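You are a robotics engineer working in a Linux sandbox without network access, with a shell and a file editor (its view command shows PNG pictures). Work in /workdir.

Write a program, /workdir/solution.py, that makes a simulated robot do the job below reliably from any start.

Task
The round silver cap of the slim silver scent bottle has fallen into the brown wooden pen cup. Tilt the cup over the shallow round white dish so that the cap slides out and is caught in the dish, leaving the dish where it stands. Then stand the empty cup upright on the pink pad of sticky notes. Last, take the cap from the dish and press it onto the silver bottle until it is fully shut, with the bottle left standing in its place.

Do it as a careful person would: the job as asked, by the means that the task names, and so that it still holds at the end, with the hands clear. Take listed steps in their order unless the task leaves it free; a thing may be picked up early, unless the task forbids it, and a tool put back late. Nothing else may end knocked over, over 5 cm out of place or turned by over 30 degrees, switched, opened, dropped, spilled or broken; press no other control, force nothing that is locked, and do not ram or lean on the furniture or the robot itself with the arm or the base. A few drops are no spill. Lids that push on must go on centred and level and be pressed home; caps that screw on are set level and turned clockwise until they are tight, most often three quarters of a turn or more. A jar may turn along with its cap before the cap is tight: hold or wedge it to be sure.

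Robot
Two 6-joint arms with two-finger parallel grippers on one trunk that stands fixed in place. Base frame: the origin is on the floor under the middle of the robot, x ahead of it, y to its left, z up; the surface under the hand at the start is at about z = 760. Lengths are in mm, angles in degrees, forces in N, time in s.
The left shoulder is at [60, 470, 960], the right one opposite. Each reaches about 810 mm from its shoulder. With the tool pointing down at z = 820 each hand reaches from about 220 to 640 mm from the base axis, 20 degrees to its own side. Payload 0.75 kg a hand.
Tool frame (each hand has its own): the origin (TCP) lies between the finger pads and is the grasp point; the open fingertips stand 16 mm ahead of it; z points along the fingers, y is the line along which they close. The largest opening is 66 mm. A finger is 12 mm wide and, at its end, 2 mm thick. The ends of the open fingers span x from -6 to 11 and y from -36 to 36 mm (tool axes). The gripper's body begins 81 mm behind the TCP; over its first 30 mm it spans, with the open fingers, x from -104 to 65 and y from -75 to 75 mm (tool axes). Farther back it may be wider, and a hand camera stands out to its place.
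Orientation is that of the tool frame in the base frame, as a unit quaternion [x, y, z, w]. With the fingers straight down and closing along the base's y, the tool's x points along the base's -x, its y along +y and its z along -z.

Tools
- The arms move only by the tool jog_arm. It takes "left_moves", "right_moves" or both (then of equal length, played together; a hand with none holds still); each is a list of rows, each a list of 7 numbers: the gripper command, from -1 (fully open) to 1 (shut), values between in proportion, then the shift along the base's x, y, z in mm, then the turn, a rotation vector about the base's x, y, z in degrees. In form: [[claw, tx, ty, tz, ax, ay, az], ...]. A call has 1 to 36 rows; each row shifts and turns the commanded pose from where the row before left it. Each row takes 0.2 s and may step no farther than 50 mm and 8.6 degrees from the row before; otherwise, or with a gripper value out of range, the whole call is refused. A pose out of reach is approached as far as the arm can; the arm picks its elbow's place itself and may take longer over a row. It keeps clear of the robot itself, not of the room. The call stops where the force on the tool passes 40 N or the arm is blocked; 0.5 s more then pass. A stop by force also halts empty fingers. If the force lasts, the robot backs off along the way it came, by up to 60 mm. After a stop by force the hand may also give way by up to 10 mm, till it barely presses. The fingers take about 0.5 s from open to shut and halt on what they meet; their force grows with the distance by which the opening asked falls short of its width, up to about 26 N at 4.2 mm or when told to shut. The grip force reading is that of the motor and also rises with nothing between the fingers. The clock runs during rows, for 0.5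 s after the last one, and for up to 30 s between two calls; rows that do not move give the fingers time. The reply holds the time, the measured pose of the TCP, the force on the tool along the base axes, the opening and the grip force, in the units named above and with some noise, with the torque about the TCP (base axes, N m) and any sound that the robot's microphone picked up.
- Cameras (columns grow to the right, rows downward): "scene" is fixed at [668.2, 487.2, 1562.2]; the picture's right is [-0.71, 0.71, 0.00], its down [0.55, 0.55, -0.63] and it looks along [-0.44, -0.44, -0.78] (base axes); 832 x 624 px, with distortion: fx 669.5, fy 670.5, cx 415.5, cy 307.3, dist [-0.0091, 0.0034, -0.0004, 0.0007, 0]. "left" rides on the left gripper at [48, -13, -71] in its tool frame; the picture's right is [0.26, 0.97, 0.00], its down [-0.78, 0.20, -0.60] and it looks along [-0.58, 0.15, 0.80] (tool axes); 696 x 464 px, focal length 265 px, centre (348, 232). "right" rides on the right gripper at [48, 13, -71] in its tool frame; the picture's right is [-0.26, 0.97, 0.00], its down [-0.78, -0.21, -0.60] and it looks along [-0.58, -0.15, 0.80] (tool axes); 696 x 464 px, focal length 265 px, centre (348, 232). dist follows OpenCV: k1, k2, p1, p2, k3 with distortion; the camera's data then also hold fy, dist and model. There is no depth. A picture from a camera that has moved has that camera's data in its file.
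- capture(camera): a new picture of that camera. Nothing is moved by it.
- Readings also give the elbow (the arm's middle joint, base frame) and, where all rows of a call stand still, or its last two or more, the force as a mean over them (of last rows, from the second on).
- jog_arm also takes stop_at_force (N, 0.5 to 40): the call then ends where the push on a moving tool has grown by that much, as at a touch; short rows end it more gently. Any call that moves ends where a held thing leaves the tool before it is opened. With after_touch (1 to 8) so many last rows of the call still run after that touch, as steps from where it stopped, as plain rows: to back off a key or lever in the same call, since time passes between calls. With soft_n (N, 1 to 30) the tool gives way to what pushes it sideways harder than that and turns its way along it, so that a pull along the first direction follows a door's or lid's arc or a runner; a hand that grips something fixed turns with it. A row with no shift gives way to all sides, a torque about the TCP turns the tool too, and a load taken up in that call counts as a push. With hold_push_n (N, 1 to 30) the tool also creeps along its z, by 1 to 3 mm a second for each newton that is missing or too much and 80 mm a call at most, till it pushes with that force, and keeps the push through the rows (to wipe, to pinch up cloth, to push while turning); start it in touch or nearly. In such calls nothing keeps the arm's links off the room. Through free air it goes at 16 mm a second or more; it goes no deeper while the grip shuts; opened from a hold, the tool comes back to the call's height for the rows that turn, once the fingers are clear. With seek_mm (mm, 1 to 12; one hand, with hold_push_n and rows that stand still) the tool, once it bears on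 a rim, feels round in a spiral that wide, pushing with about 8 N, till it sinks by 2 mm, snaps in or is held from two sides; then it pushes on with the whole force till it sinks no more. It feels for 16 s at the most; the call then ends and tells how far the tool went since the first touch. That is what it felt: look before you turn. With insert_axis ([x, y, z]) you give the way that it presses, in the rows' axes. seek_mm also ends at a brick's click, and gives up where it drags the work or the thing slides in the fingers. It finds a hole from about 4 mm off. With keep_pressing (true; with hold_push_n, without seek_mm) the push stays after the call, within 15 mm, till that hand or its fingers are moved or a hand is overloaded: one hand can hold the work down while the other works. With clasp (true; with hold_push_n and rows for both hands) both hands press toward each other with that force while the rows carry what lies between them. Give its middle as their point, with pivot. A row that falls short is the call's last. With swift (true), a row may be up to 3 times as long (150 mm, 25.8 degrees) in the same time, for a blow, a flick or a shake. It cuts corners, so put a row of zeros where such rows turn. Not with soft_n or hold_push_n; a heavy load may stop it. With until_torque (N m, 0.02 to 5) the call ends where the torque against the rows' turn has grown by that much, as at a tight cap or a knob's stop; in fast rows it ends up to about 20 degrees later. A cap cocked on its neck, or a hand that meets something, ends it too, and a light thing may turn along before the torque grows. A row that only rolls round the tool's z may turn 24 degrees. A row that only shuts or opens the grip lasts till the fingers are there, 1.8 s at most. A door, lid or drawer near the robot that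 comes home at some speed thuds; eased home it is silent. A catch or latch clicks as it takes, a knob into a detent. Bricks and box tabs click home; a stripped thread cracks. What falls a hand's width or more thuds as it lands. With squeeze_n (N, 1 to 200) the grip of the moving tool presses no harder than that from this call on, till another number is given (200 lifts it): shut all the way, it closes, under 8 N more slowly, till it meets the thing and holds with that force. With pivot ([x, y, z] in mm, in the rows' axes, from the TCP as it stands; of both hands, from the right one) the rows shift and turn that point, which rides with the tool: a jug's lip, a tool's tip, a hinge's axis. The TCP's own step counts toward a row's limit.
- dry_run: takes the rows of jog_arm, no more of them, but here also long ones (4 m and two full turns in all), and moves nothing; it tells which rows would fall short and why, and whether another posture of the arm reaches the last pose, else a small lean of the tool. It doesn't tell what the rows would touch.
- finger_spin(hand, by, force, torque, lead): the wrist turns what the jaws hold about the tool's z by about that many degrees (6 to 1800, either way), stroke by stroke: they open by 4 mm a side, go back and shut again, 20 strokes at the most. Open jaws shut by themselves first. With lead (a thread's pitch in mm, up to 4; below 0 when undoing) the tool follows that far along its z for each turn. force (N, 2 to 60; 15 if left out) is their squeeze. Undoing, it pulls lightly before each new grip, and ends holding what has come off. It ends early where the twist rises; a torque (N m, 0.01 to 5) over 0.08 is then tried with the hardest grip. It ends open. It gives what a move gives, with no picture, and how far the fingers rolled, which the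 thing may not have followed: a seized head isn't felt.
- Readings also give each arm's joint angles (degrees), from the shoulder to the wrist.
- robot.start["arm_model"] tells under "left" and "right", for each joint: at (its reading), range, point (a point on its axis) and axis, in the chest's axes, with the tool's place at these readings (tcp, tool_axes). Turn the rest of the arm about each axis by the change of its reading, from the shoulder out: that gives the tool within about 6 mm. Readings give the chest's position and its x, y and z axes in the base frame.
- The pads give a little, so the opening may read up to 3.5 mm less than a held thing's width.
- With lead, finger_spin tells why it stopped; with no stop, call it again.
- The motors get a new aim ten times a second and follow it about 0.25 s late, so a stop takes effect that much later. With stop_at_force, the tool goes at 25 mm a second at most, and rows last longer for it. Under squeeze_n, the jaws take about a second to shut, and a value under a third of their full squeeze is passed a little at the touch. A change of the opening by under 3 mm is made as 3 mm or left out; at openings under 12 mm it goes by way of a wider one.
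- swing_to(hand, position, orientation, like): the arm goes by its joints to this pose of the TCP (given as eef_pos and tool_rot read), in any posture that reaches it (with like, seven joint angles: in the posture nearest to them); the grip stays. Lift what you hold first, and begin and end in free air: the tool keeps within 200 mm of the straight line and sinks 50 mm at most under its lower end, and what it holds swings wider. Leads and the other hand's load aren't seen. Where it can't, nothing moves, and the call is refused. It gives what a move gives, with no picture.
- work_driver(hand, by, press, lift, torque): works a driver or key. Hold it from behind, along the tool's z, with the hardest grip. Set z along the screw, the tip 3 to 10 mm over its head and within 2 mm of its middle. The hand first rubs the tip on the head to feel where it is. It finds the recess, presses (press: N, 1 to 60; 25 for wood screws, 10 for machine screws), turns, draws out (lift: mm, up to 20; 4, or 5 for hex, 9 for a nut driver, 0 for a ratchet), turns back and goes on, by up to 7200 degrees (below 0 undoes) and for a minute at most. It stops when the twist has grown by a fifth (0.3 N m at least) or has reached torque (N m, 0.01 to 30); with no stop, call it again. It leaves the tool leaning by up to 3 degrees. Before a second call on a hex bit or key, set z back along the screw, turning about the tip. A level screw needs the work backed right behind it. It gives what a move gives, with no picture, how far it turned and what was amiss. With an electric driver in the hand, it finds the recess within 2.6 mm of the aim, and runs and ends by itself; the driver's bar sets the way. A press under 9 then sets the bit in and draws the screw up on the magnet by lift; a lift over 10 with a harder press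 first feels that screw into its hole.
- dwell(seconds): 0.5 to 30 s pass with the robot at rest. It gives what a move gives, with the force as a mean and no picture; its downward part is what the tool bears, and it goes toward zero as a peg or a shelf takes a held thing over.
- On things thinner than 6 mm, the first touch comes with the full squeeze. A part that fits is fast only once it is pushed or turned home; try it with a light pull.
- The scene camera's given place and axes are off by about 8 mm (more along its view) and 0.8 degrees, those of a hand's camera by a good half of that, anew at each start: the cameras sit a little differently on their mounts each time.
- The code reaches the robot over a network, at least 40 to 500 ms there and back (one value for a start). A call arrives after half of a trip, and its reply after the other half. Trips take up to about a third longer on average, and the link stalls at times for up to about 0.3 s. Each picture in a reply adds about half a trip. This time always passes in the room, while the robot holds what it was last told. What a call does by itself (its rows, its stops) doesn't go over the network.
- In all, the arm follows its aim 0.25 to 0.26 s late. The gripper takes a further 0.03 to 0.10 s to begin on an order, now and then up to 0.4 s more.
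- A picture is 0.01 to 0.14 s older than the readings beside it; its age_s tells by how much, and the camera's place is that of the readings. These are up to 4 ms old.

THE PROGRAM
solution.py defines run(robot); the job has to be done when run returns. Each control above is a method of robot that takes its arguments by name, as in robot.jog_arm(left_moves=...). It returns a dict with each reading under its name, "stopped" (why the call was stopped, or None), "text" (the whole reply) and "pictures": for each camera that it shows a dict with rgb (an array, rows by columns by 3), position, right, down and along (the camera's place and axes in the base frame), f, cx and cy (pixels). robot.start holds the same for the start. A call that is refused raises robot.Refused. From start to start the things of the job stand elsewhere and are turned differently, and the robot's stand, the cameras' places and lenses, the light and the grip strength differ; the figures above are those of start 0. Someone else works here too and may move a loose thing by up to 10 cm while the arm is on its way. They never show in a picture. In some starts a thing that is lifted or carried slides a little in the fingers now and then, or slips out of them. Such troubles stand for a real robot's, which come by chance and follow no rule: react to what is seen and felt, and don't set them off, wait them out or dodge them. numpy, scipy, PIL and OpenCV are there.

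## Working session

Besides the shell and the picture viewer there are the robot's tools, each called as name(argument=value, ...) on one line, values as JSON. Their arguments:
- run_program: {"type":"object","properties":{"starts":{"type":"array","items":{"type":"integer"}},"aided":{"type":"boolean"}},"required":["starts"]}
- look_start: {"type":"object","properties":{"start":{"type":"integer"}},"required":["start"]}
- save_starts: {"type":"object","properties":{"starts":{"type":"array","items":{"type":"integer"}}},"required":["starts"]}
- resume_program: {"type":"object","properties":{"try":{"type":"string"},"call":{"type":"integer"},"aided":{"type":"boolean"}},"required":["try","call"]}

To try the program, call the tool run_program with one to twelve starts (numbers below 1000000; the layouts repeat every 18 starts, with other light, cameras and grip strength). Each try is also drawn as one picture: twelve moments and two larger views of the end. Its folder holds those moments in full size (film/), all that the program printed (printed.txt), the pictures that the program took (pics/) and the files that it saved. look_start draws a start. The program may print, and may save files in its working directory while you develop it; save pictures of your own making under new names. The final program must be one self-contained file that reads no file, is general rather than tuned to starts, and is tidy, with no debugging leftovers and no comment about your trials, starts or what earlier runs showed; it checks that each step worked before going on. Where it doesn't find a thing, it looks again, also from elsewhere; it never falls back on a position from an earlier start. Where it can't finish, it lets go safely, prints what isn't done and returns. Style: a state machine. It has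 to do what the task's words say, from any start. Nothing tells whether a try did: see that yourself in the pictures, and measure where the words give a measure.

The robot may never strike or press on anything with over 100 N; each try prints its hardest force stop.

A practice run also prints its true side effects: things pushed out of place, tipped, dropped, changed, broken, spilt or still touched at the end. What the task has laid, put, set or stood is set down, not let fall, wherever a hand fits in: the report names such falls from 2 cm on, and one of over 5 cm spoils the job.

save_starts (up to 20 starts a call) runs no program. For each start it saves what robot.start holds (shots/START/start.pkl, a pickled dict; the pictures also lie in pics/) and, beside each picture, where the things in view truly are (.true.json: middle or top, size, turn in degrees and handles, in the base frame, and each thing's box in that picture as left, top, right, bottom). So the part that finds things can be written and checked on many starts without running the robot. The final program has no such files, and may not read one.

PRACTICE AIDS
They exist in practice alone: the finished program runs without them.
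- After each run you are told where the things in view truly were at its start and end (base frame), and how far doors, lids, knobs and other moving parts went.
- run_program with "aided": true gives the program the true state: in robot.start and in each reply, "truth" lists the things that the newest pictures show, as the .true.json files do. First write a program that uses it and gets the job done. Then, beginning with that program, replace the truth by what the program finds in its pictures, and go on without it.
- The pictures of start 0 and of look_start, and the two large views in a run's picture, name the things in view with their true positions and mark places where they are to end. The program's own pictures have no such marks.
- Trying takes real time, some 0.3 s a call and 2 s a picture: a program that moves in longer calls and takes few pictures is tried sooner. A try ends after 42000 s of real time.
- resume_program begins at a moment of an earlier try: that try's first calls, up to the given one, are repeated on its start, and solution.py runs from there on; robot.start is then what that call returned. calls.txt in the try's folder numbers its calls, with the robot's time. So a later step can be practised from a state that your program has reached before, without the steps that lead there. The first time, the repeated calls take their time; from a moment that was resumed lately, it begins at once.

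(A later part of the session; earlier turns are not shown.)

View /workdir/tmp/m0.png

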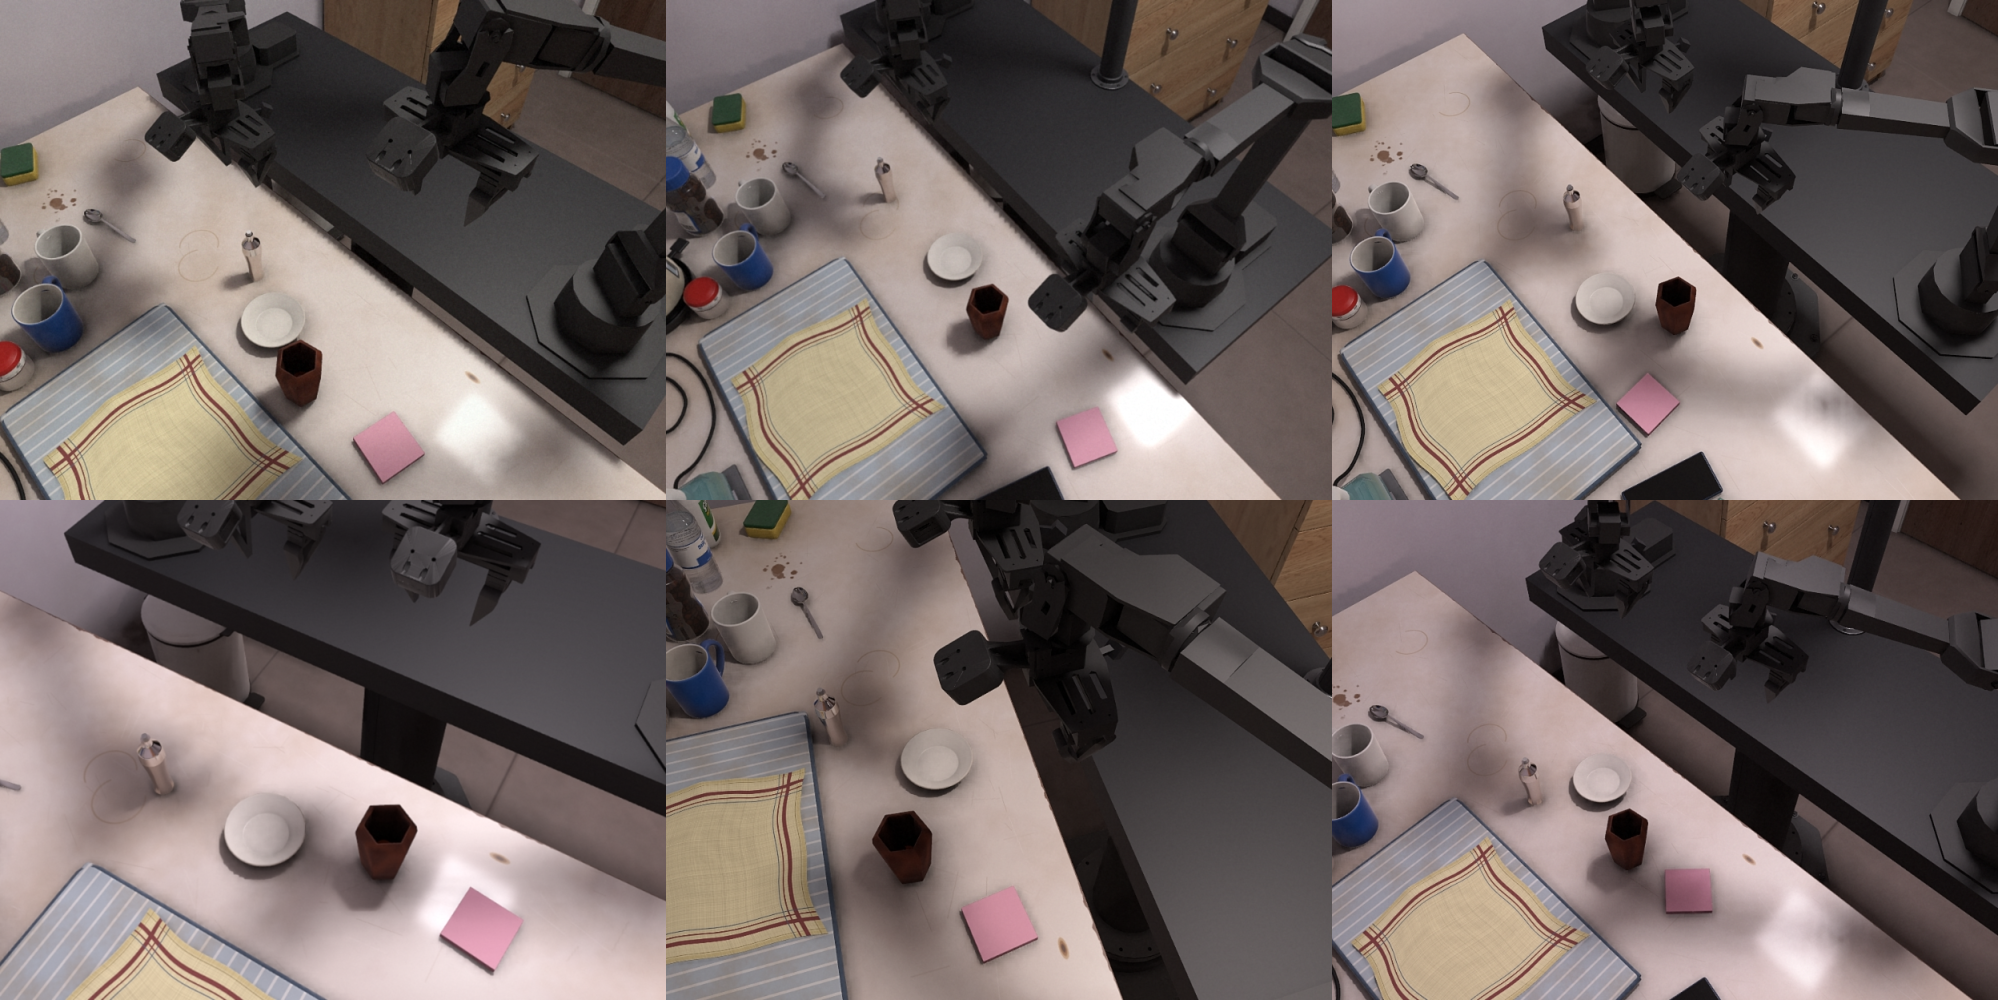

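View /workdir/tmp/m6.png

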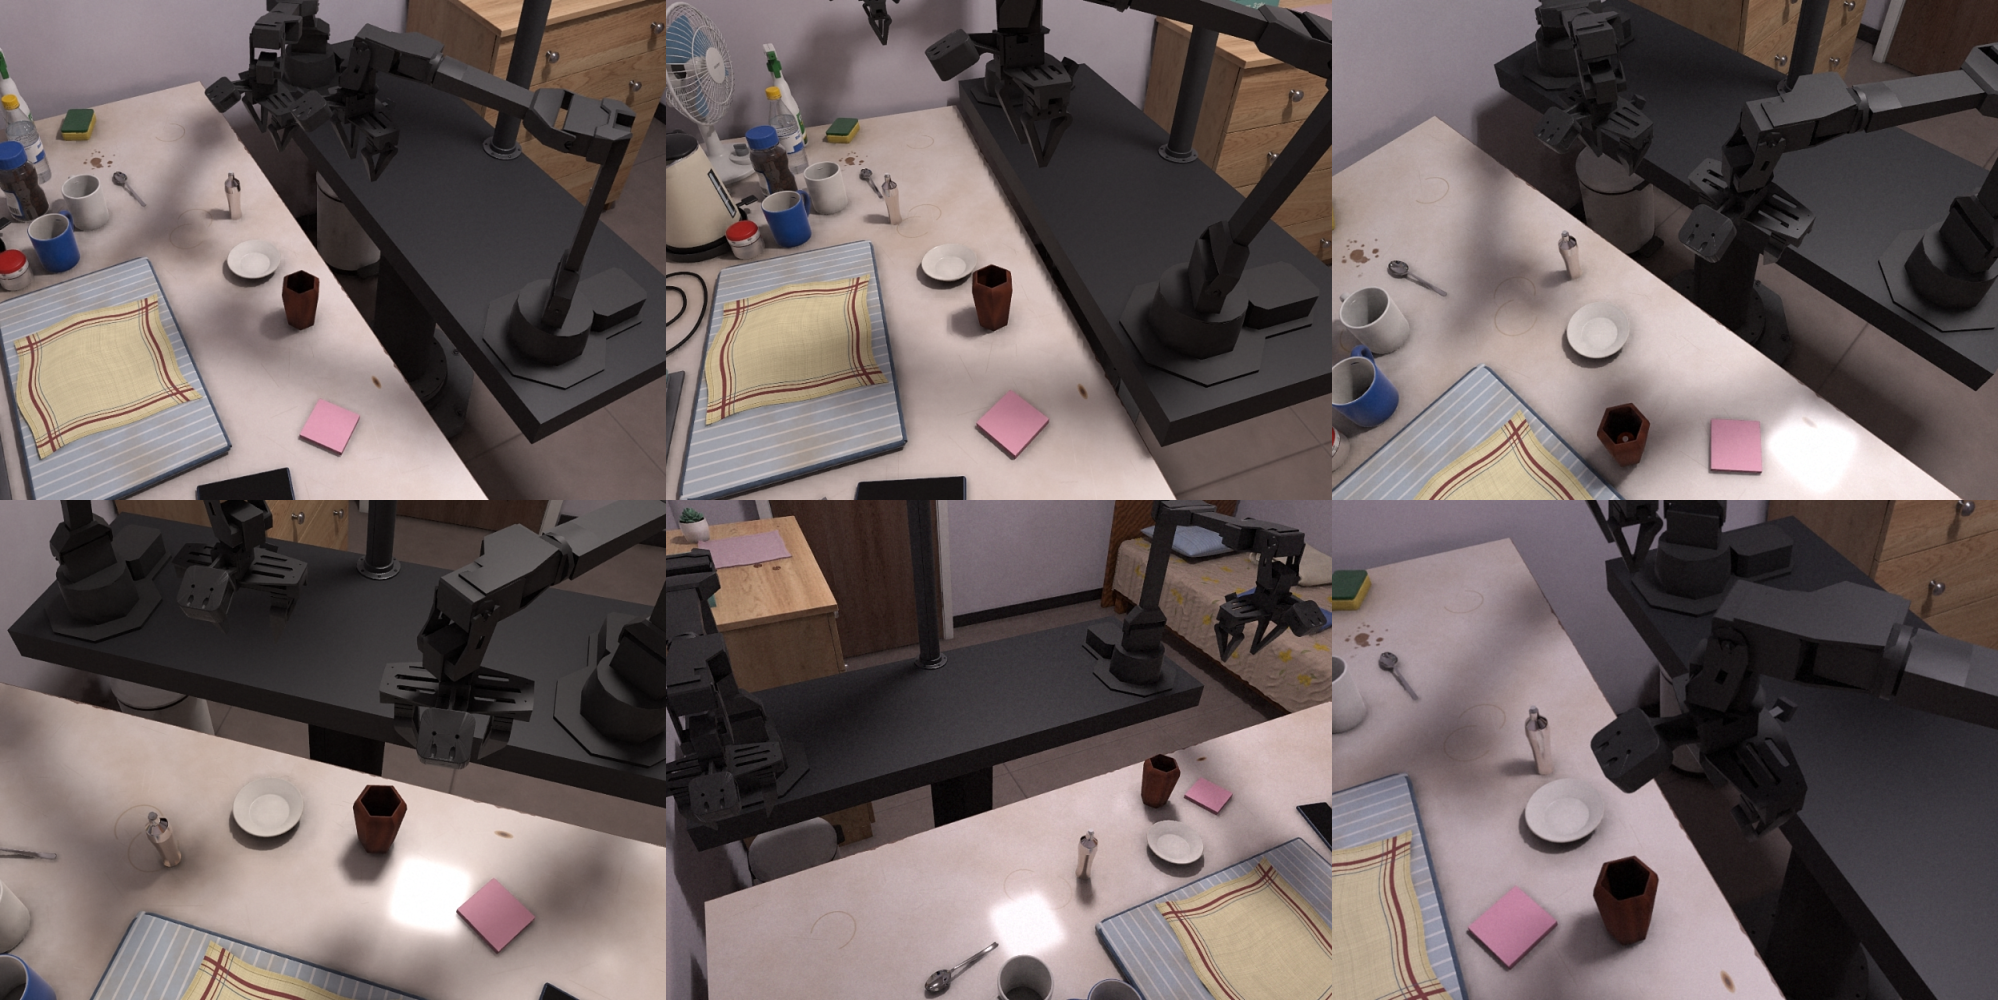

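View /workdir/tmp/m12.png

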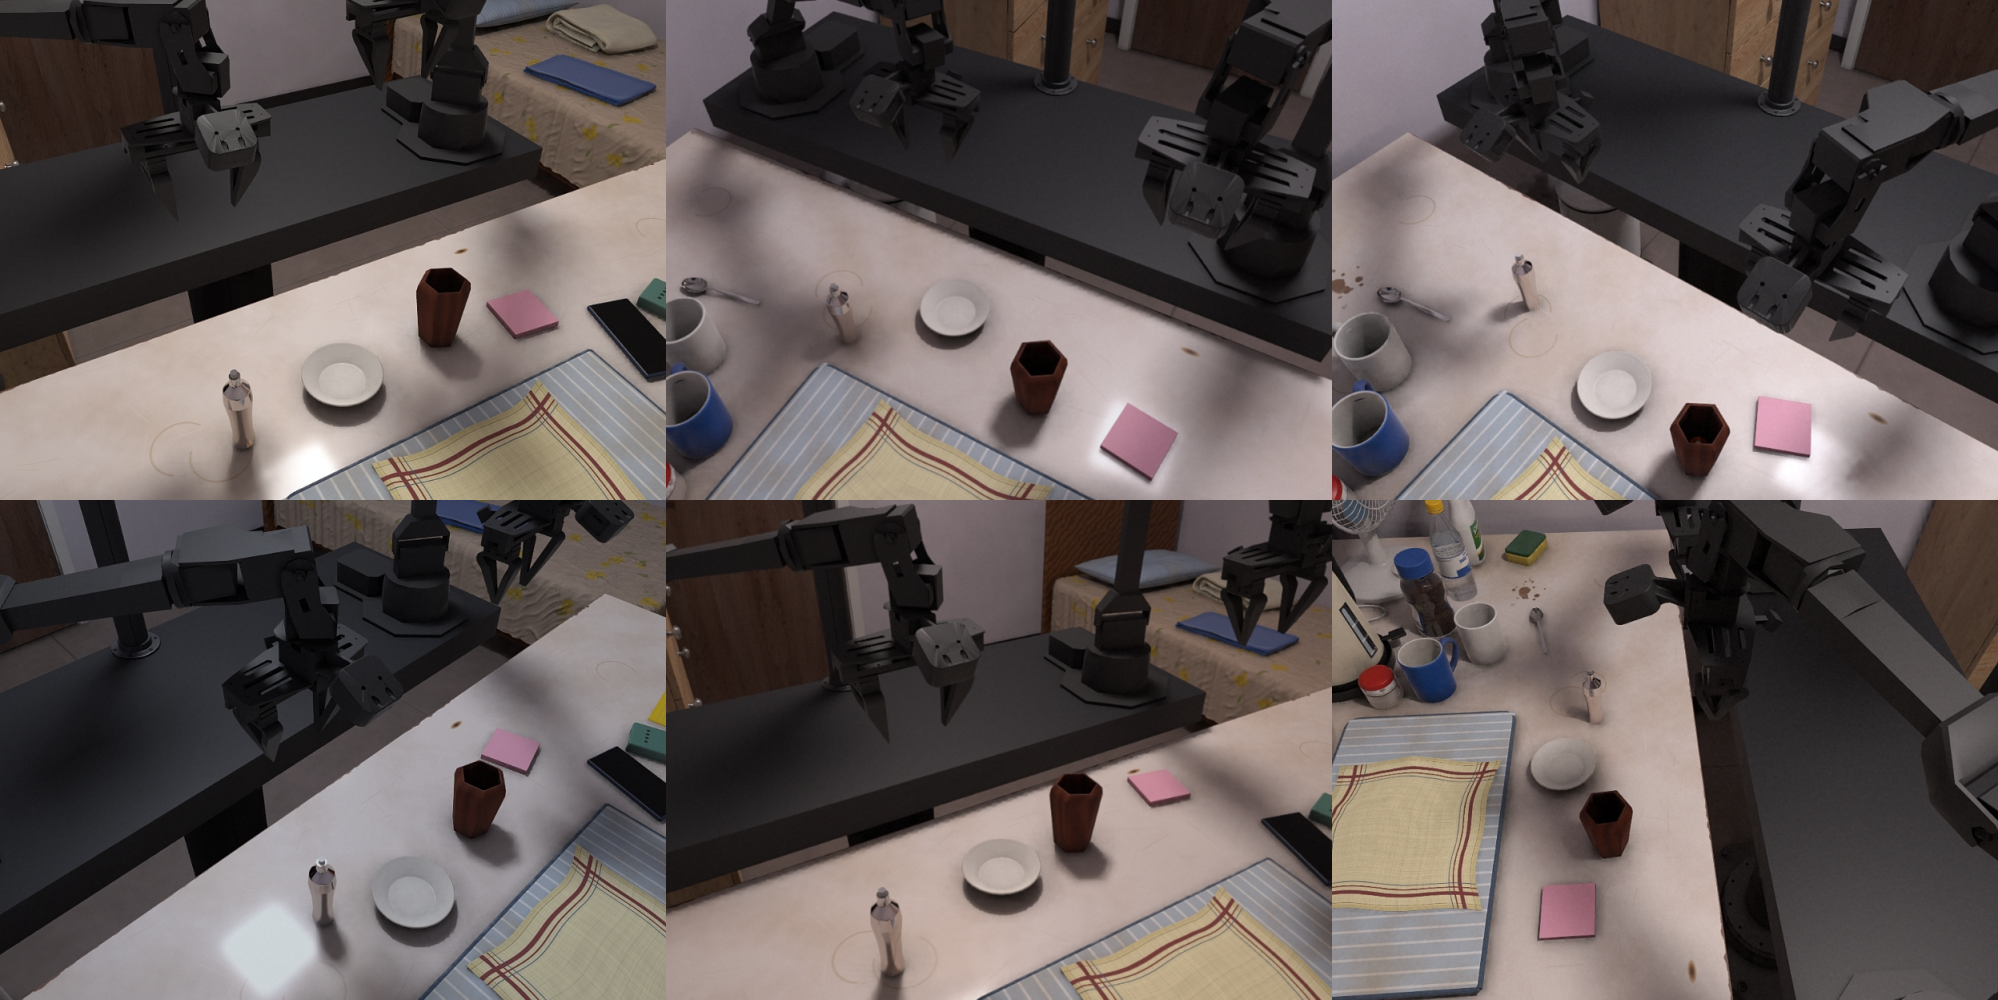

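```bash
cd /workdir; python3 -c "
import cv2,numpy as np,json
def crop(s,c,name,sz=330,pad=12):
    im=cv2.imread(f'shots/{s}/pics/000_{c}.png')
    for t in json.load(open(f'shots/{s}/pics/000_{c}.true.json'))['things']:
        if t['name']==name:
            l,tp,r,b=t['box']; cx,cy=(l+r)/2,(tp+b)/2; h=max(r-l,b-tp)/2+pad
            M=np.array([[sz/(2*h),0,-(cx-h)*sz/(2*h)],[0,sz/(2*h),-(cy-h)*sz/(2*h)]])
            return cv2.warpAffine(im,M,(sz,sz),flags=cv2.INTER_CUBIC)
    return np.zeros((sz,sz,3),np.uint8)
rows=[]
for n in ['wooden pen cup','silver scent bottle','trinket dish']:
    rows.append(np.hstack([crop(s,'scene',n) for s in [16,12,15,8,14,18]]))
rows.append(np.hstack([crop(s,'right','silver scent bottle') for s in [16,12,15,8,14,13]]))
cv2.imwrite('tmp/z.png',np.vstack(rows))
"
```

```text
(no output)
```

View /workdir/tmp/z.png

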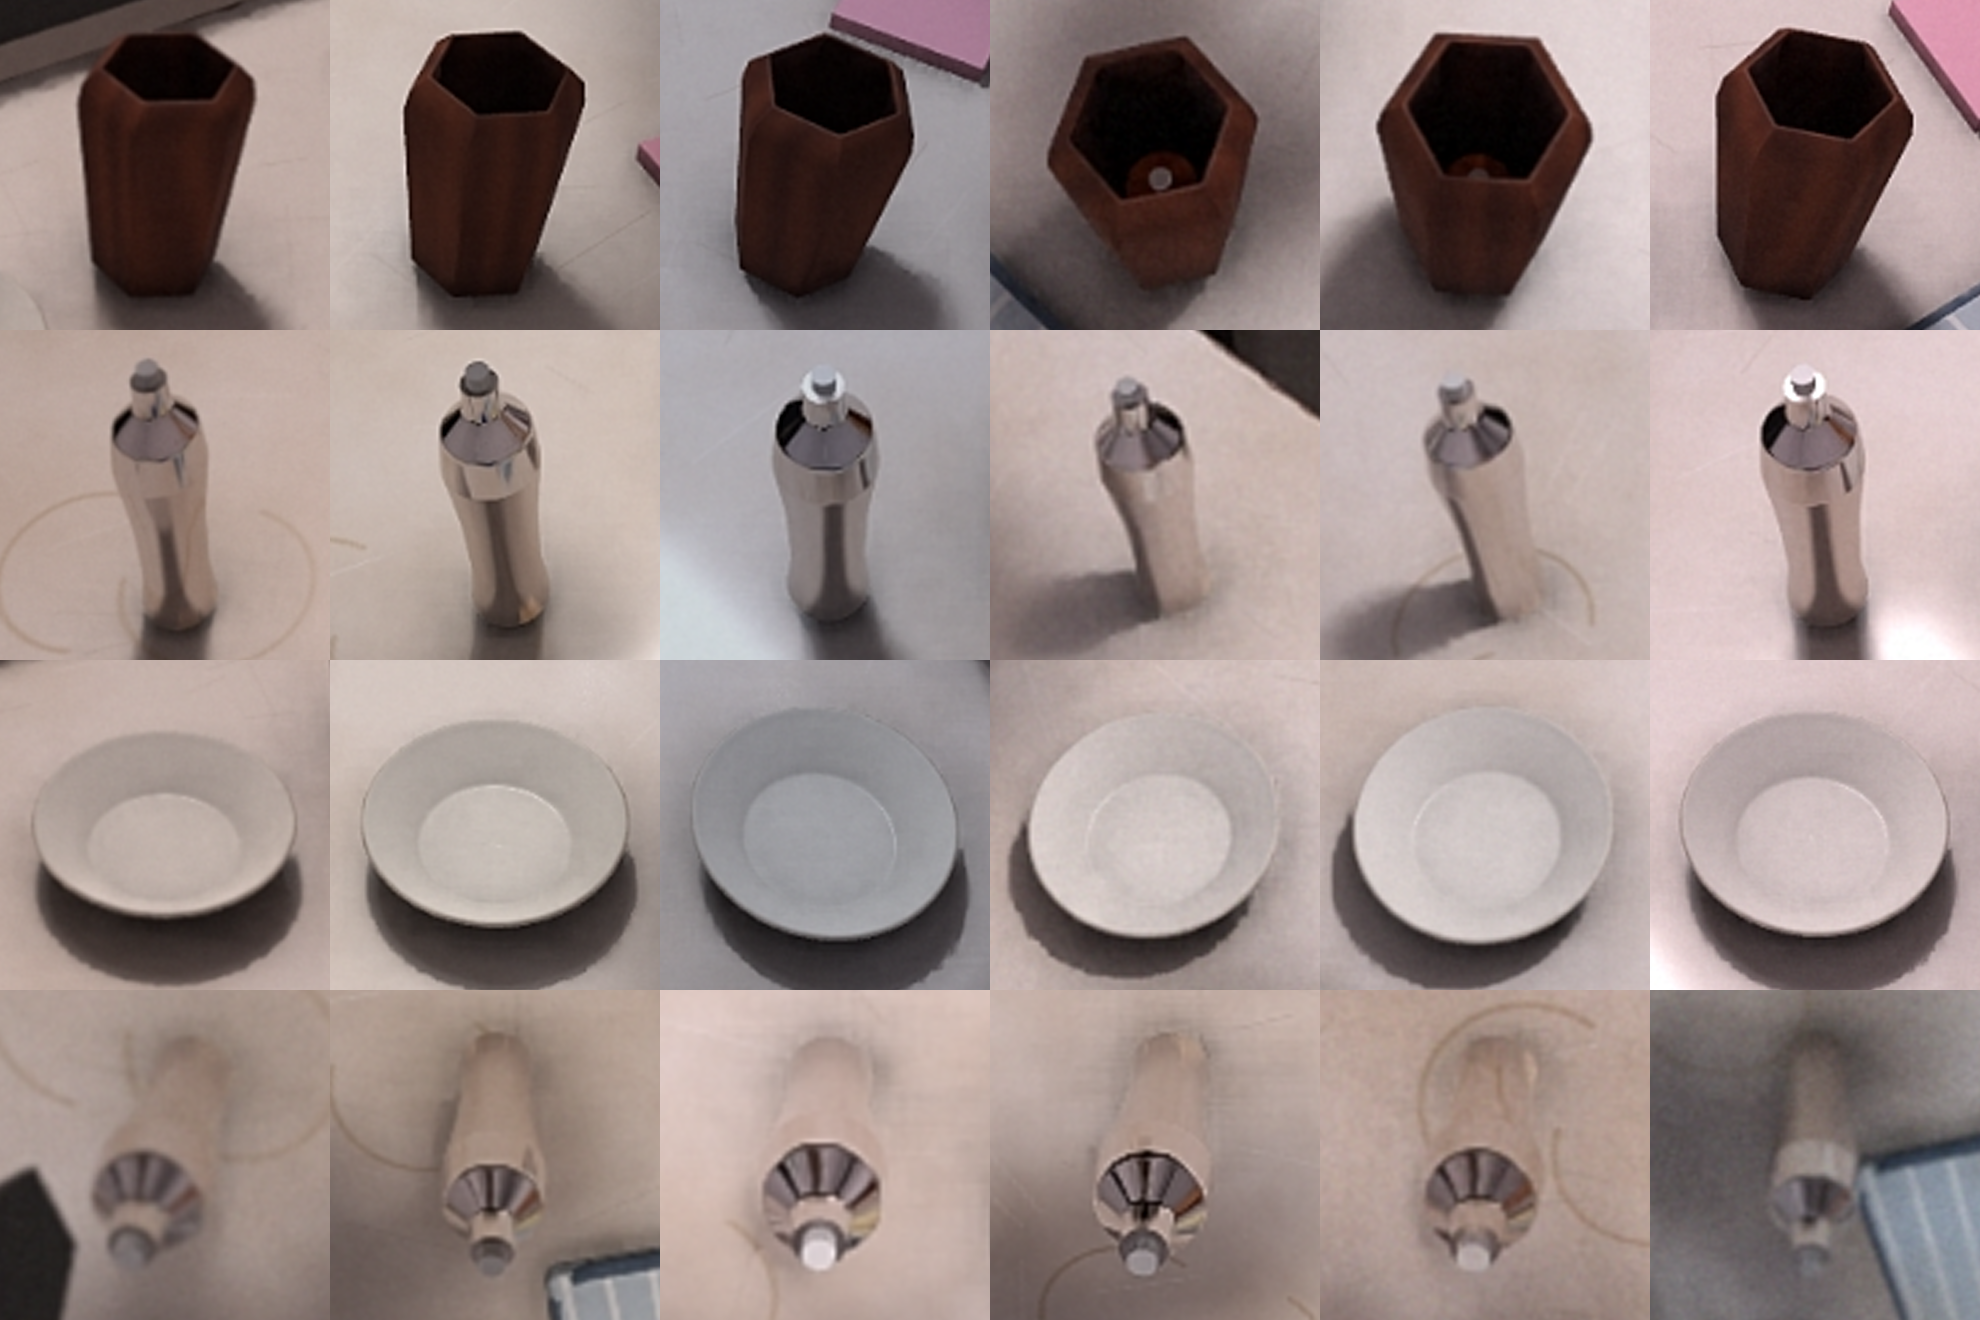

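```bash
cd /workdir; cat > solution.py <<'E'
import time, os
import numpy as np
def run(robot):
    print(os.getcwd(), os.listdir('.'), [m for m in dir(robot) if not m.startswith('_')])
    print(robot.start.get('truth'))
    def show(tag, r):
        print('==', tag, 't', r.get('time'), 'stopped', r.get('stopped'), 'pics', list(r.get('pictures', {})), [k for k in r if not k.startswith(('left_','right_'))])
        print(r['text'])
    z = [-1,0,0,0,0,0,0]
    show('still', robot.jog_arm(left_moves=[z]))
    show('still', robot.jog_arm(left_moves=[z]*3))
    show('down', robot.jog_arm(left_moves=[[-1,20,0,-30,0,0,0]]*4))
    show('still', robot.jog_arm(left_moves=[z]*3))
    show('dwell', robot.dwell(seconds=1))
    show('cap', robot.capture(camera='scene'))
    show('cap', robot.capture(camera='left'))
    show('dry', robot.dry_run(left_moves=[[-1,200,0,0,0,0,0],[-1,200,0,0,0,0,0]]))
    show('small', robot.jog_arm(left_moves=[[-1,2,0,0,0,0,0]]))
    show('small', robot.jog_arm(left_moves=[[-1,2,0,0,0,0,0]]))
    show('small', robot.jog_arm(left_moves=[[-1,0,2,0,0,0,0]]))
    show('small', robot.jog_arm(left_moves=[[0,0,0,2,0,0,0]]))
    show('swing', robot.swing_to(hand='left', position=[400,290,1000], orientation=[0,1,0,0]))
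    show('both', robot.jog_arm(left_moves=[[1,0,0,2,0,0,0]], right_moves=[[1,0,0,2,0,0,0]]))
E
```

```text
(no output)
```

run_program(starts=[0], aided=true)

```text
start 0: the program ran to its end; ended at 13 s after 14 calls; force stops 0; side effects: none; picture: runs/002_start0/film.png
truly, at the start (base frame, mm): wooden pen cup middle [451.0, 201.0, 812.0], turned -167.0 degrees; trinket dish middle [405.0, 81.0, 772.0], turned 174.0 degrees; sticky notes middle [421.0, 358.0, 765.0], turned 78.0 degrees; silver scent bottle middle [357.0, -24.0, 819.0], turned -131.0 degrees; silver bottle cap middle [451.0, 201.0, 787.0], turned -167.0 degrees; mug middle [595.0, -280.0, 807.0], turned -80.0 degrees; mug middle [665.0, -180.0, 807.0], turned -125.0 degrees; creased handkerchief middle [668.0, 147.0, 777.0], its own corners [[526.0, 285.0, 778.0], [528.0, 26.0, 780.0], [793.0, 20.0, 777.0], [791.0, 279.0, 781.0]], 100% lying open; teaspoon middle [490.0, -320.0, 767.0], turned -78.0 degrees; table ironing board middle [665.0, 150.0, 768.0], turned -90.0 degrees
truly, at the end (base frame, mm): wooden pen cup middle [451.0, 201.0, 812.0], turned -167.0 degrees; trinket dish middle [405.0, 81.0, 772.0], turned 174.0 degrees; sticky notes middle [421.0, 358.0, 765.0], turned 78.0 degrees; silver scent bottle middle [357.0, -24.0, 819.0], turned -131.0 degrees; silver bottle cap middle [451.0, 201.0, 787.0], turned -167.0 degrees; mobile phone middle [525.0, 475.0, 765.0], turned 76.0 degrees; grey lead plug middle [641.0, 438.0, 763.0], turned 113.0 degrees; creased handkerchief middle [668.0, 147.0, 777.0], its own corners [[526.0, 285.0, 778.0], [528.0, 26.0, 780.0], [793.0, 20.0, 777.0], [791.0, 279.0, 781.0]], 100% lying open; table ironing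 board middle [665.0, 150.0, 768.0], turned -90.0 degrees; power bank middle [515.0, 575.0, 771.0], turned 108.0 degrees; mug middle [595.0, -280.0, 807.0], turned -80.0 degrees; mug middle [665.0, -180.0, 807.0], turned -125.0 degrees; teaspoon middle [490.0, -320.0, 767.0], turned -78.0 degrees
left_force: [-9.6, 5.2, -7.1]
left_torque: [-0.26, -0.16, 0.0]
left_gripper_width: 33.0
left_grip_force: 0.0
left_joint angles: [28.6, 2.1, 0.0, 92.9, 0.0, 85.5, 28.5]
left_elbow: [122.1, 436.2, 1258.1]
right_eef_pos: [353.3, -22.1, 1025.7]
right_tool_rot: [-0.001, 1.0, -0.008, -0.006]
right_force: [10.1, 17.1, 9.3]
right_torque: [-0.45, 0.18, -0.02]
right_gripper_width: 66.1
right_grip_force: 0.2
right_joint angles: [56.8, 45.6, 0.0, 25.4, 0.1, 110.2, 56.6]
right_elbow: [200.1, -256.0, 1128.1]
left joints allow a turn about the tool's z of: [200.0, -140.0]
chest position: [-0.1, -0.1, 960.0]
chest axes: [[1.0, 0.0, 0.0], [0.0, 1.0, 0.0], [0.0, 0.0, 1.0]]
== swing t 12.0 stopped None pics [] ['stopped', 'text', 'time', 'chest position', 'chest axes', 'truth', 'pictures']
time: 12.0
left_eef_pos: [398.9, 290.1, 1000.5]
left_tool_rot: [0.0, 1.0, 0.002, -0.003]
left_force: [1.4, -1.1, 6.2]
left_torque: [0.26, 0.17, 0.0]
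left_gripper_width: 33.0
left_grip_force: 0.0
left_joint angles: [28.0, 5.8, 0.0, 94.3, 0.0, 80.3, 27.9]
left_elbow: [138.9, 427.9, 1252.0]
right_eef_pos: [353.3, -22.1, 1025.7]
right_tool_rot: [-0.001, 1.0, -0.008, -0.006]
right_force: [11.3, 16.9, 9.8]
right_torque: [-0.4, 0.2, -0.05]
right_gripper_width: 66.1
right_grip_force: 0.0
right_joint angles: [56.8, 45.6, 0.0, 25.4, 0.1, 110.2, 56.6]
right_elbow: [200.1, -256.0, 1128.1]
chest position: [-0.1, -0.1, 960.0]
chest axes: [[1.0, 0.0, 0.0], [0.0, 1.0, 0.0], [0.0, 0.0, 1.0]]
== both t 13.4 stopped None pics [] ['stopped', 'text', 'time', "left joints allow a turn about the tool's z of", "right joints allow a turn about the tool's z of", 'chest position', 'chest axes', 'truth', 'pictures']
time: 13.4
left_eef_pos: [399.5, 290.0, 999.3]
left_tool_rot: [0.0, 1.0, 0.001, -0.002]
left_force: [-1.3, 0.4, 2.4]
left_torque: [0.11, -0.11, 0.0]
left_gripper_width: 0.0
left_grip_force: 20.5
left_joint angles: [27.9, 5.8, 0.0, 94.4, 0.0, 80.0, 27.9]
left_elbow: [138.9, 427.9, 1252.0]
right_eef_pos: [353.8, -22.6, 1033.4]
right_tool_rot: [-0.001, 1.0, -0.004, -0.002]
right_force: [-6.0, -10.8, -2.8]
right_torque: [0.03, 0.09, 0.03]
right_gripper_width: 0.0
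right_grip_force: 20.3
right_joint angles: [56.8, 45.8, 0.0, 23.3, -0.1, 111.4, 56.6]
right_elbow: [201.0, -255.0, 1126.1]
left joints allow a turn about the tool's z of: [200.0, -140.0]
right joints allow a turn about the tool's z of: [110.0, -230.0]
chest position: [-0.1, -0.1, 960.0]
chest axes: [[1.0, 0.0, 0.0], [0.0, 1.0, 0.0], [0.0, 0.0, 1.0]]
```

```bash
cd /workdir; ls -R runs/002_start0 | head -40; cat runs/002_start0/calls.txt | cut -c1-200; grep -v -E "^(right_|chest|left_elbow|left_grip_force)" runs/002_start0/printed.txt | cut -c1-330 | head -150
```

```text
runs/002_start0:
calls.txt
film
film.png
pics
printed.txt
solution.py

runs/002_start0/film:
00_0s.png
01_0s.png
02_6s.png
03_6s.png
04_6s.png
05_7s.png
06_7s.png
07_12s.png
08_12s.png
09_12s.png
10_13s.png
11_13s.png

runs/002_start0/pics:
000_left.json
000_left.png
000_right.json
000_right.png
000_scene.json
000_scene.png
007_scene.json
007_scene.png
008_left.json
008_left.png
1 0.8 s jog_arm
2 2.1 s jog_arm
3 3.5 s jog_arm
4 4.8 s jog_arm
5 6.5 s dwell
6 6.6 s capture
7 6.9 s capture
8 7.1 s dry_run
9 8.0 s jog_arm
10 8.8 s jog_arm
11 9.7 s jog_arm
12 11.0 s jog_arm
13 12.0 s swing_to
14 13.4 s jog_arm
/workdir/runs/002_start0 ['.link', 'solution.py', 'printed.txt', 'pics'] ['Refused', 'start']
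[{'name': 'wooden pen cup', 'centre': [451.0, 201.0, 812.0], 'size': [77.0, 67.0, 105.0], 'yaw': -167.0, 'tilt': 0, 'foot_top_z': [760.0, 865.0]}, {'name': 'trinket dish', 'centre': [405.0, 81.0, 772.0], 'size': [110.0, 110.0, 24.0], 'yaw': 174.0, 'tilt': 0, 'foot_top_z': [760.0, 784.0]}, {'name': 'sticky notes', 'centre': [421.
== still t 0.8 stopped None pics [] ['stopped', 'text', 'time', "left joints allow a turn about the tool's z of", 'chest position', 'chest axes', 'truth', 'pictures']
time: 0.8
left_eef_pos: [301.9, 290.3, 1151.9]
left_tool_rot: [0.0, 1.0, 0.003, -0.004]
left_force: [2.9, -3.3, 5.3]
left_mean force: [1.95, -2.89, 4.64]
left_torque: [0.31, 0.2, 0.05]
left_gripper_width: 66.1
left_joint angles: [36.6, -8.2, 0.0, 81.5, 0.0, 107.3, 36.5]
left joints allow a turn about the tool's z of: [210.0, -130.0]
== still t 2.1 stopped None pics [] ['stopped', 'text', 'time', "left joints allow a turn about the tool's z of", 'chest position', 'chest axes', 'truth', 'pictures']
time: 2.1
left_eef_pos: [301.9, 290.3, 1151.9]
left_tool_rot: [0.0, 1.0, 0.003, -0.004]
left_force: [2.1, -2.0, 5.0]
left_mean force: [2.67, -3.12, 5.59]
left_torque: [0.31, 0.22, 0.07]
left_gripper_width: 66.1
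left_joint angles: [36.6, -8.2, 0.0, 81.5, 0.0, 107.3, 36.5]
left joints allow a turn about the tool's z of: [210.0, -130.0]
== down t 3.5 stopped None pics [] ['stopped', 'text', 'time', "left joints allow a turn about the tool's z of", 'chest position', 'chest axes', 'truth', 'pictures']
time: 3.5
left_eef_pos: [378.9, 291.7, 1037.4]
left_tool_rot: [0.0, 1.0, -0.001, 0.001]
left_force: [0.7, -0.3, 6.6]
left_torque: [0.2, 0.22, 0.04]
left_gripper_width: 66.1
left_joint angles: [29.2, 1.2, 0.0, 93.0, 0.0, 85.8, 29.2]
left joints allow a turn about the tool's z of: [200.0, -140.0]
== still t 4.8 stopped None pics [] ['stopped', 'text', 'time', "left joints allow a turn about the tool's z of", 'chest position', 'chest axes', 'truth', 'pictures']
time: 4.8
left_eef_pos: [379.5, 291.4, 1036.4]
left_tool_rot: [-0.001, 1.0, -0.001, 0.002]
left_force: [1.0, -1.8, 6.8]
left_mean force: [0.79, -1.23, 6.58]
left_torque: [0.28, 0.23, -0.01]
left_gripper_width: 66.1
left_joint angles: [29.2, 1.3, 0.0, 93.0, 0.0, 85.5, 29.2]
left joints allow a turn about the tool's z of: [200.0, -140.0]
== dwell t 6.5 stopped None pics [] ['stopped', 'text', 'time', 'chest position', 'chest axes', 'truth', 'pictures']
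time: 6.5
left_eef_pos: [379.5, 291.4, 1036.4]
left_tool_rot: [-0.001, 1.0, -0.001, 0.002]
left_force: [0.5, -1.1, 6.6]
left_mean force: [0.67, -1.29, 6.83]
left_torque: [0.25, 0.26, 0.03]
left_gripper_width: 66.1
left_joint angles: [29.2, 1.3, 0.0, 93.0, 0.0, 85.5, 29.2]
== cap t None stopped None pics ['scene'] ['stopped', 'text', 'taken', 'truth', 'pictures']
taken
== cap t None stopped None pics ['left'] ['stopped', 'text', 'taken', 'truth', 'pictures']
taken
== dry t None stopped None pics [] ['stopped', 'text', 'left hand would fall short', 'truth', 'pictures']
left hand would fall short: row 1, 2 (row 1: the arm is stretched; short by 10.0 mm and 0.0 degrees; no clear posture reaches the last pose from here)
== small t 8.0 stopped None pics [] ['stopped', 'text', 'time', "left joints allow a turn about the tool's z of", 'chest position', 'chest axes', 'truth', 'pictures']
time: 8.0
left_eef_pos: [380.2, 291.9, 1034.1]
left_tool_rot: [0.0, 1.0, 0.001, -0.002]
left_force: [-6.5, 1.4, -0.7]
left_torque: [0.18, 0.12, 0.05]
left_gripper_width: 66.1
left_joint angles: [29.1, 1.6, 0.0, 93.0, 0.0, 85.5, 29.0]
left joints allow a turn about the tool's z of: [200.0, -140.0]
== small t 8.8 stopped None pics [] ['stopped', 'text', 'time', "left joints allow a turn about the tool's z of", 'chest position', 'chest axes', 'truth', 'pictures']
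time: 8.8
left_eef_pos: [381.8, 292.4, 1031.7]
left_tool_rot: [0.0, 1.0, 0.003, -0.005]
left_force: [-13.0, 5.7, -4.7]
left_torque: [0.18, 0.06, 0.02]
left_gripper_width: 66.1
left_joint angles: [28.9, 2.1, 0.0, 92.9, 0.0, 85.6, 28.8]
left joints allow a turn about the tool's z of: [200.0, -140.0]
== small t 9.7 stopped None pics [] ['stopped', 'text', 'time', "left joints allow a turn about the tool's z of", 'chest position', 'chest axes', 'truth', 'pictures']
time: 9.7
left_eef_pos: [382.7, 293.7, 1031.5]
left_tool_rot: [0.0, 1.0, 0.003, -0.005]
left_force: [-10.0, 4.5, -4.7]
left_torque: [0.13, -0.07, 0.02]
left_gripper_width: 66.1
left_joint angles: [28.6, 2.1, 0.0, 92.9, 0.0, 85.6, 28.5]
left joints allow a turn about the tool's z of: [200.0, -140.0]
== small t 11.0 stopped None pics [] ['stopped', 'text', 'time', "left joints allow a turn about the tool's z of", 'chest position', 'chest axes', 'truth', 'pictures']
time: 11.0
left_eef_pos: [382.7, 293.8, 1031.5]
left_tool_rot: [0.0, 1.0, 0.003, -0.005]
left_force: [-9.6, 5.2, -7.1]
left_torque: [-0.26, -0.16, 0.0]
left_gripper_width: 33.0
left_joint angles: [28.6, 2.1, 0.0, 92.9, 0.0, 85.5, 28.5]
left joints allow a turn about the tool's z of: [200.0, -140.0]
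== swing t 12.0 stopped None pics [] ['stopped', 'text', 'time', 'chest position', 'chest axes', 'truth', 'pictures']
time: 12.0
left_eef_pos: [398.9, 290.1, 1000.5]
left_tool_rot: [0.0, 1.0, 0.002, -0.003]
left_force: [1.4, -1.1, 6.2]
left_torque: [0.26, 0.17, 0.0]
left_gripper_width: 33.0
left_joint angles: [28.0, 5.8, 0.0, 94.3, 0.0, 80.3, 27.9]
== both t 13.4 stopped None pics [] ['stopped', 'text', 'time', "left joints allow a turn about the tool's z of", "right joints allow a turn about the tool's z of", 'chest position', 'chest axes', 'truth', 'pictures']
time: 13.4
left_eef_pos: [399.5, 290.0, 999.3]
left_tool_rot: [0.0, 1.0, 0.001, -0.002]
left_force: [-1.3, 0.4, 2.4]
left_torque: [0.11, -0.11, 0.0]
left_gripper_width: 0.0
left_joint angles: [27.9, 5.8, 0.0, 94.4, 0.0, 80.0, 27.9]
left joints allow a turn about the tool's z of: [200.0, -140.0]
right joints allow a turn about the tool's z of: [110.0, -230.0]
```

```bash
cd /workdir; mkdir -p dev; cat > dev/boxpnp.py <<'E'
import pickle,json,numpy as np
from scipy.optimize import least_squares
from scipy.spatial.transform import Rotation as Rot
def pts(t):
    c=np.array(t['centre']); n=t['name']; a=np.radians(t.get('yaw',0))
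    th=np.linspace(0,2*np.pi,72,endpoint=False)
    ring=lambda r,z,th=th: np.c_[c[0]+r*np.cos(th),c[1]+r*np.sin(th),np.full(len(th),z)]
    if n=='trinket dish': return np.vstack([ring(55,783.5),ring(30,760)])
    if n=='sticky notes':
        q=a+np.pi/4+np.arange(4)*np.pi/2
        return np.vstack([ring(38*2**.5,760,q),ring(38*2**.5,770,q)])
    if n=='wooden pen cup':
        q=a+np.arange(6)*np.pi/3
        return np.vstack([ring(27,760,q),ring(38.5,853,q),ring(33,865,q)])
    if n=='silver scent bottle': return np.vstack([ring(14,760),ring(17.5,842),ring(16,853),ring(4,878)])
    if n=='creased handkerchief': return None
    if n=='table ironing board':
        return None
def proj(P,pos,R,p):
    X=(P-pos)@R
    return np.c_[p['cx']+p['f']*X[:,0]/X[:,2],p['cy']+p.get('fy',p['f'])*X[:,1]/X[:,2]]
for s in range(20):
    d=pickle.load(open(f'shots/{s}/start.pkl','rb'))
    for c in ['scene','left','right']:
        p=d['pictures'][c]; H,W=p['rgb'].shape[:2]
        R0=np.c_[p['right'],p['down'],p['along']]
        T=[(pts(t),np.array(t['box'])) for t in json.load(open(f'shots/{s}/pics/000_{c}.true.json'))['things'] if pts(t) is not None]
        T=[(P,b) for P,b in T if b[0]>0 and b[1]>0 and b[2]<W and b[3]<H]
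        if len(T)<3: continue
        def res(x):
            R=Rot.from_rotvec(x[3:],degrees=True).as_matrix()@R0
            out=[]
            for P,b in T:
                u=proj(P,p['position']+x[:3],R,p); out+=list(np.r_[u.min(0),u.max(0)]-b)
            return np.r_[out,x[:3]/30]
        r=least_squares(res,np.zeros(6))
        x=r.x
        extra=''
        if c!='scene':
            tcp=np.array(d[c+'_eef_pos']); e=p['position']+x[:3]+Rot.from_rotvec(x[3:],degrees=True).apply(tcp-p['position'])-tcp
            extra=f'tcp err {e.round(1)} q {d[c+"_joint angles"]}'
        print(s,c,len(T),x.round(1),'rms',np.sqrt(np.mean(r.fun[:-3]**2)).round(2),extra)
E
python3 dev/boxpnp.py | sort -k2,2 -s
```

```text
0 left 4 [ 16.1 -25.4   7.1   3.1  -0.2   1.5] rms 1.79 tcp err [ 16.  -20.4   8.2] q [36.6, -8.2, 0.0, 81.5, -0.1, 107.4, 36.5]
0 right 3 [-4.8 -4.5 -4.3  2.   1.1  0.9] rms 0.9 tcp err [-6.  -1.1 -5.6] q [56.8, 45.6, 0.0, 25.1, 0.0, 110.3, 56.6]
0 scene 4 [11.5 13.3 -5.7 -0.8  1.1  0.5] rms 1.79 
1 scene 4 [15.  -3.7 18.2  0.3  0.1  0.4] rms 0.42 Traceback (most recent call last):
  File "/workdir/dev/boxpnp.py", line 27, in <module>
    T=[(pts(t),np.array(t['box'])) for t in json.load(open(f'shots/{s}/pics/000_{c}.true.json'))['things'] if pts(t) is not None]
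                        ~^^^^^^^
KeyError: 'box'
```

```bash
cd /workdir; sed -i "s/if pts(t) is not None\]/if 'box' in t and pts(t) is not None]/" dev/boxpnp.py; python3 dev/boxpnp.py | sort -k2,2 -s
```

```text
0 left 4 [ 16.1 -25.4   7.1   3.1  -0.2   1.5] rms 1.79 tcp err [ 16.  -20.4   8.2] q [36.6, -8.2, 0.0, 81.5, -0.1, 107.4, 36.5]
2 left 3 [-31.7 153.2  85.3 -16.3   3.9  -8.3] rms 8.4 tcp err [-36.7 125.6  82.1] q [50.1, 6.4, 0.0, 82.2, 0.0, 92.0, 50.1]
3 left 4 [ 61.8 -37.9 106.1  -0.6  10.8   4.9] rms 12.47 tcp err [ 46.3 -35.2  98.3] q [59.7, 9.2, 0.0, 75.6, 0.0, 95.9, 59.6]
4 left 3 [-53.  -12.1 -27.8   1.3  -8.4   2.5] rms 3.95 tcp err [-43.9  -8.3 -19.8] q [60.1, 13.8, 0.0, 70.7, 0.1, 96.3, 60.0]
5 left 4 [189.5 -83.6  82.1  13.3  28.5   0.7] rms 17.22 tcp err [150.5 -65.1  73.1] q [60.7, 19.3, 0.0, 58.4, 0.0, 103.0, 60.6]
6 left 3 [-40.9  -3.5 -27.2   0.9  -8.7   2.2] rms 4.09 tcp err [-31.4  -0.3 -18.9] q [49.1, -0.2, 0.0, 80.6, 0.0, 100.4, 49.1]
7 left 3 [12.8  0.4  1.3  2.2  0.2 -0.2] rms 1.96 tcp err [12.6  3.1  1.7] q [25.1, -17.9, 0.0, 93.2, 0.0, 105.2, 25.1]
8 left 3 [-14.3   4.1  -9.9  -3.1  -1.6   3.6] rms 2.46 tcp err [-13.2   3.4  -9.3] q [34.6, 5.2, 0.0, 84.5, -0.1, 91.0, 34.5]
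10 left 3 [-40.   19.2   1.3  -2.4  -2.    1.7] rms 3.55 tcp err [-37.8  17.7   2.5] q [10.3, -1.0, 0.0, 83.5, 0.0, 98.2, 10.3]
11 left 3 [ -7.2 -18.7   9.6   0.9   1.    1.3] rms 9.02 tcp err [ -8.8 -16.5   9. ] q [51.6, 15.7, 0.0, 75.0, 0.1, 90.1, 51.6]
12 left 4 [-29.9  -7.  -14.2   1.   -5.3   2.4] rms 6.79 tcp err [-24.2  -3.7  -9.2] q [50.0, 8.1, 0.0, 69.1, 0.0, 103.5, 50.0]
15 left 3 [44.1 -0.1 12.8 -0.1  6.   1.9] rms 0.91 tcp err [36.   1.3  8.2] q [30.7, -2.4, 0.0, 90.7, 0.0, 92.3, 30.6]
17 left 4 [ 2.5  3.7 10.3  0.6 -1.6 -3.1] rms 4.38 tcp err [ 5.2  1.7 11.8] q [59.7, 8.9, 0.0, 74.0, -0.1, 97.8, 59.6]
18 left 3 [ 58.1 -13.4  26.5   1.7   7.1   0.6] rms 1.39 tcp err [ 48.7 -10.8  21.6] q [23.8, -11.2, 0.0, 95.8, 0.0, 96.0, 23.8]
19 left 3 [40.6  2.2  7.2  2.6  5.7  1.7] rms 1.9 tcp err [32.8  6.8  3.5] q [14.6, -23.4, 0.0, 98.8, 0.0, 105.1, 14.6]
0 right 3 [-4.8 -4.5 -4.3  2.   1.1  0.9] rms 0.9 tcp err [-6.  -1.1 -5.6] q [56.8, 45.6, 0.0, 25.1, 0.0, 110.3, 56.6]
2 right 3 [ 61.4 -25.5  32.2   6.5   9.7  -3. ] rms 12.06 tcp err [ 48.1 -19.   24.3] q [61.2, 23.7, 0.0, 54.3, 0.1, 102.7, 61.2]
3 right 3 [ 7.9 53.2 13.8 -4.2  2.9 -8.3] rms 11.06 tcp err [ 1.7 41.5 12.8] q [60.4, 15.7, 0.0, 69.3, 0.0, 95.7, 60.3]
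4 right 4 [16.7 21.1 34.  -4.5  0.7 -1.6] rms 14.81 tcp err [15.4 14.1 34.6] q [60.1, 13.7, 0.0, 69.6, 0.1, 97.5, 60.0]
5 right 4 [ 1.309e+02  1.970e+01  6.390e+01 -5.700e+00  1.560e+01 -1.000e-01] rms 6.92 tcp err [110.   12.   55.4] q [50.1, 7.7, 0.0, 69.6, 0.0, 103.4, 50.0]
6 right 3 [-6.1  6.  -7.5 -1.4 -1.6  4.7] rms 0.88 tcp err [-3.1  8.3 -5.9] q [56.2, 40.1, 0.0, 35.1, 0.0, 105.7, 56.0]
8 right 3 [-34.8 176.7  12.2 -21.8  -2.4  -8.8] rms 21.6 tcp err [-36.4 144.1  25. ] q [57.1, 51.8, 0.0, 13.5, 0.0, 115.9, 57.0]
9 right 3 [-2.9 -2.4 -5.2  2.3 -1.7  0.4] rms 0.79 tcp err [-0.8  0.9 -4.3] q [61.4, 23.5, 0.0, 57.2, 0.0, 100.1, 61.4]
11 right 3 [-10.1   9.3  -7.1  -2.   -1.5  -2.3] rms 0.4 tcp err [-8.7  4.9 -5.3] q [49.7, 5.7, 0.0, 72.2, 0.1, 102.7, 49.7]
13 right 3 [30.8 -6.1  4.5  4.8  2.  -1.4] rms 6.03 tcp err [28.  -1.2  2.1] q [64.3, 42.6, 0.0, 30.4, 0.1, 107.8, 64.3]
15 right 3 [-13.1   6.1  14.   -1.3   2.5  -0.6] rms 1.41 tcp err [-16.4   4.1  12.3] q [54.4, 28.9, 0.0, 54.4, -0.1, 97.5, 54.2]
17 right 4 [43.  33.1 36.2 -4.4  8.7 -4.3] rms 10.53 tcp err [30.3 24.2 31.1] q [60.0, 13.1, 0.0, 69.4, 0.1, 98.1, 60.0]
18 right 4 [255.4  83.4 104.1  -9.2  37.2  -3.3] rms 7.95 tcp err [202.1  69.3  93.3] q [62.7, 35.7, 0.0, 33.8, 0.0, 111.5, 62.7]
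0 scene 4 [11.5 13.3 -5.7 -0.8  1.1  0.5] rms 1.79 
1 scene 4 [15.  -3.7 18.2  0.3  0.1  0.4] rms 0.42 
2 scene 4 [  3.3 -12.2  -6.5   0.4   0.1  -0.2] rms 0.99 
3 scene 4 [ 0.1 -7.4  4.5  0.2 -0.1 -0.2] rms 1.77 
4 scene 4 [ 1.  -5.6 -8.   0.  -0.1  0.5] rms 1.35 
5 scene 4 [ -6.7   9.9 -14.9  -0.1   0.4   0.3] rms 0.9 
6 scene 4 [ 9.8  2.5 12.7  1.1  1.   0.5] rms 1.3 
7 scene 4 [ 3.3  8.9  6.3 -0.4 -0.5  0.1] rms 1.46 
8 scene 4 [ -5.2 -10.6  12.1   0.1  -0.7   1.2] rms 0.78 
9 scene 4 [  9.8  -1.  -12.1   0.1   0.4  -0.2] rms 1.95 
10 scene 4 [ 21.2 -13.3 -16.    1.4   0.8   0.5] rms 0.6 
11 scene 4 [-11.2 -11.9  -1.6   1.1  -0.3  -0.4] rms 0.97 
12 scene 4 [26.6 -2.7  3.8 -0.4  1.2  0.6] rms 1.09 
13 scene 4 [-1.4 -0.8  4.9 -0.4  0.4 -0.9] rms 1.47 
14 scene 4 [ 1.5 -6.9 21.7  1.1 -0.7 -0. ] rms 1.74 
15 scene 4 [ 7.8 -0.7 -4.5 -0.1  0.9  1.1] rms 1.1 
16 scene 4 [ 15.9   7.9 -19.8   0.1   2.1   0.6] rms 1.21 
17 scene 4 [  3.2 -12.7  -2.7   1.7   0.3   0.4] rms 1.32 
18 scene 4 [-15.   -4.5 -15.8   1.6  -2.1  -0. ] rms 1.22 
19 scene 4 [ -8.4 -11.5 -15.3   0.6  -0.7   0.2] rms 1.0 
```

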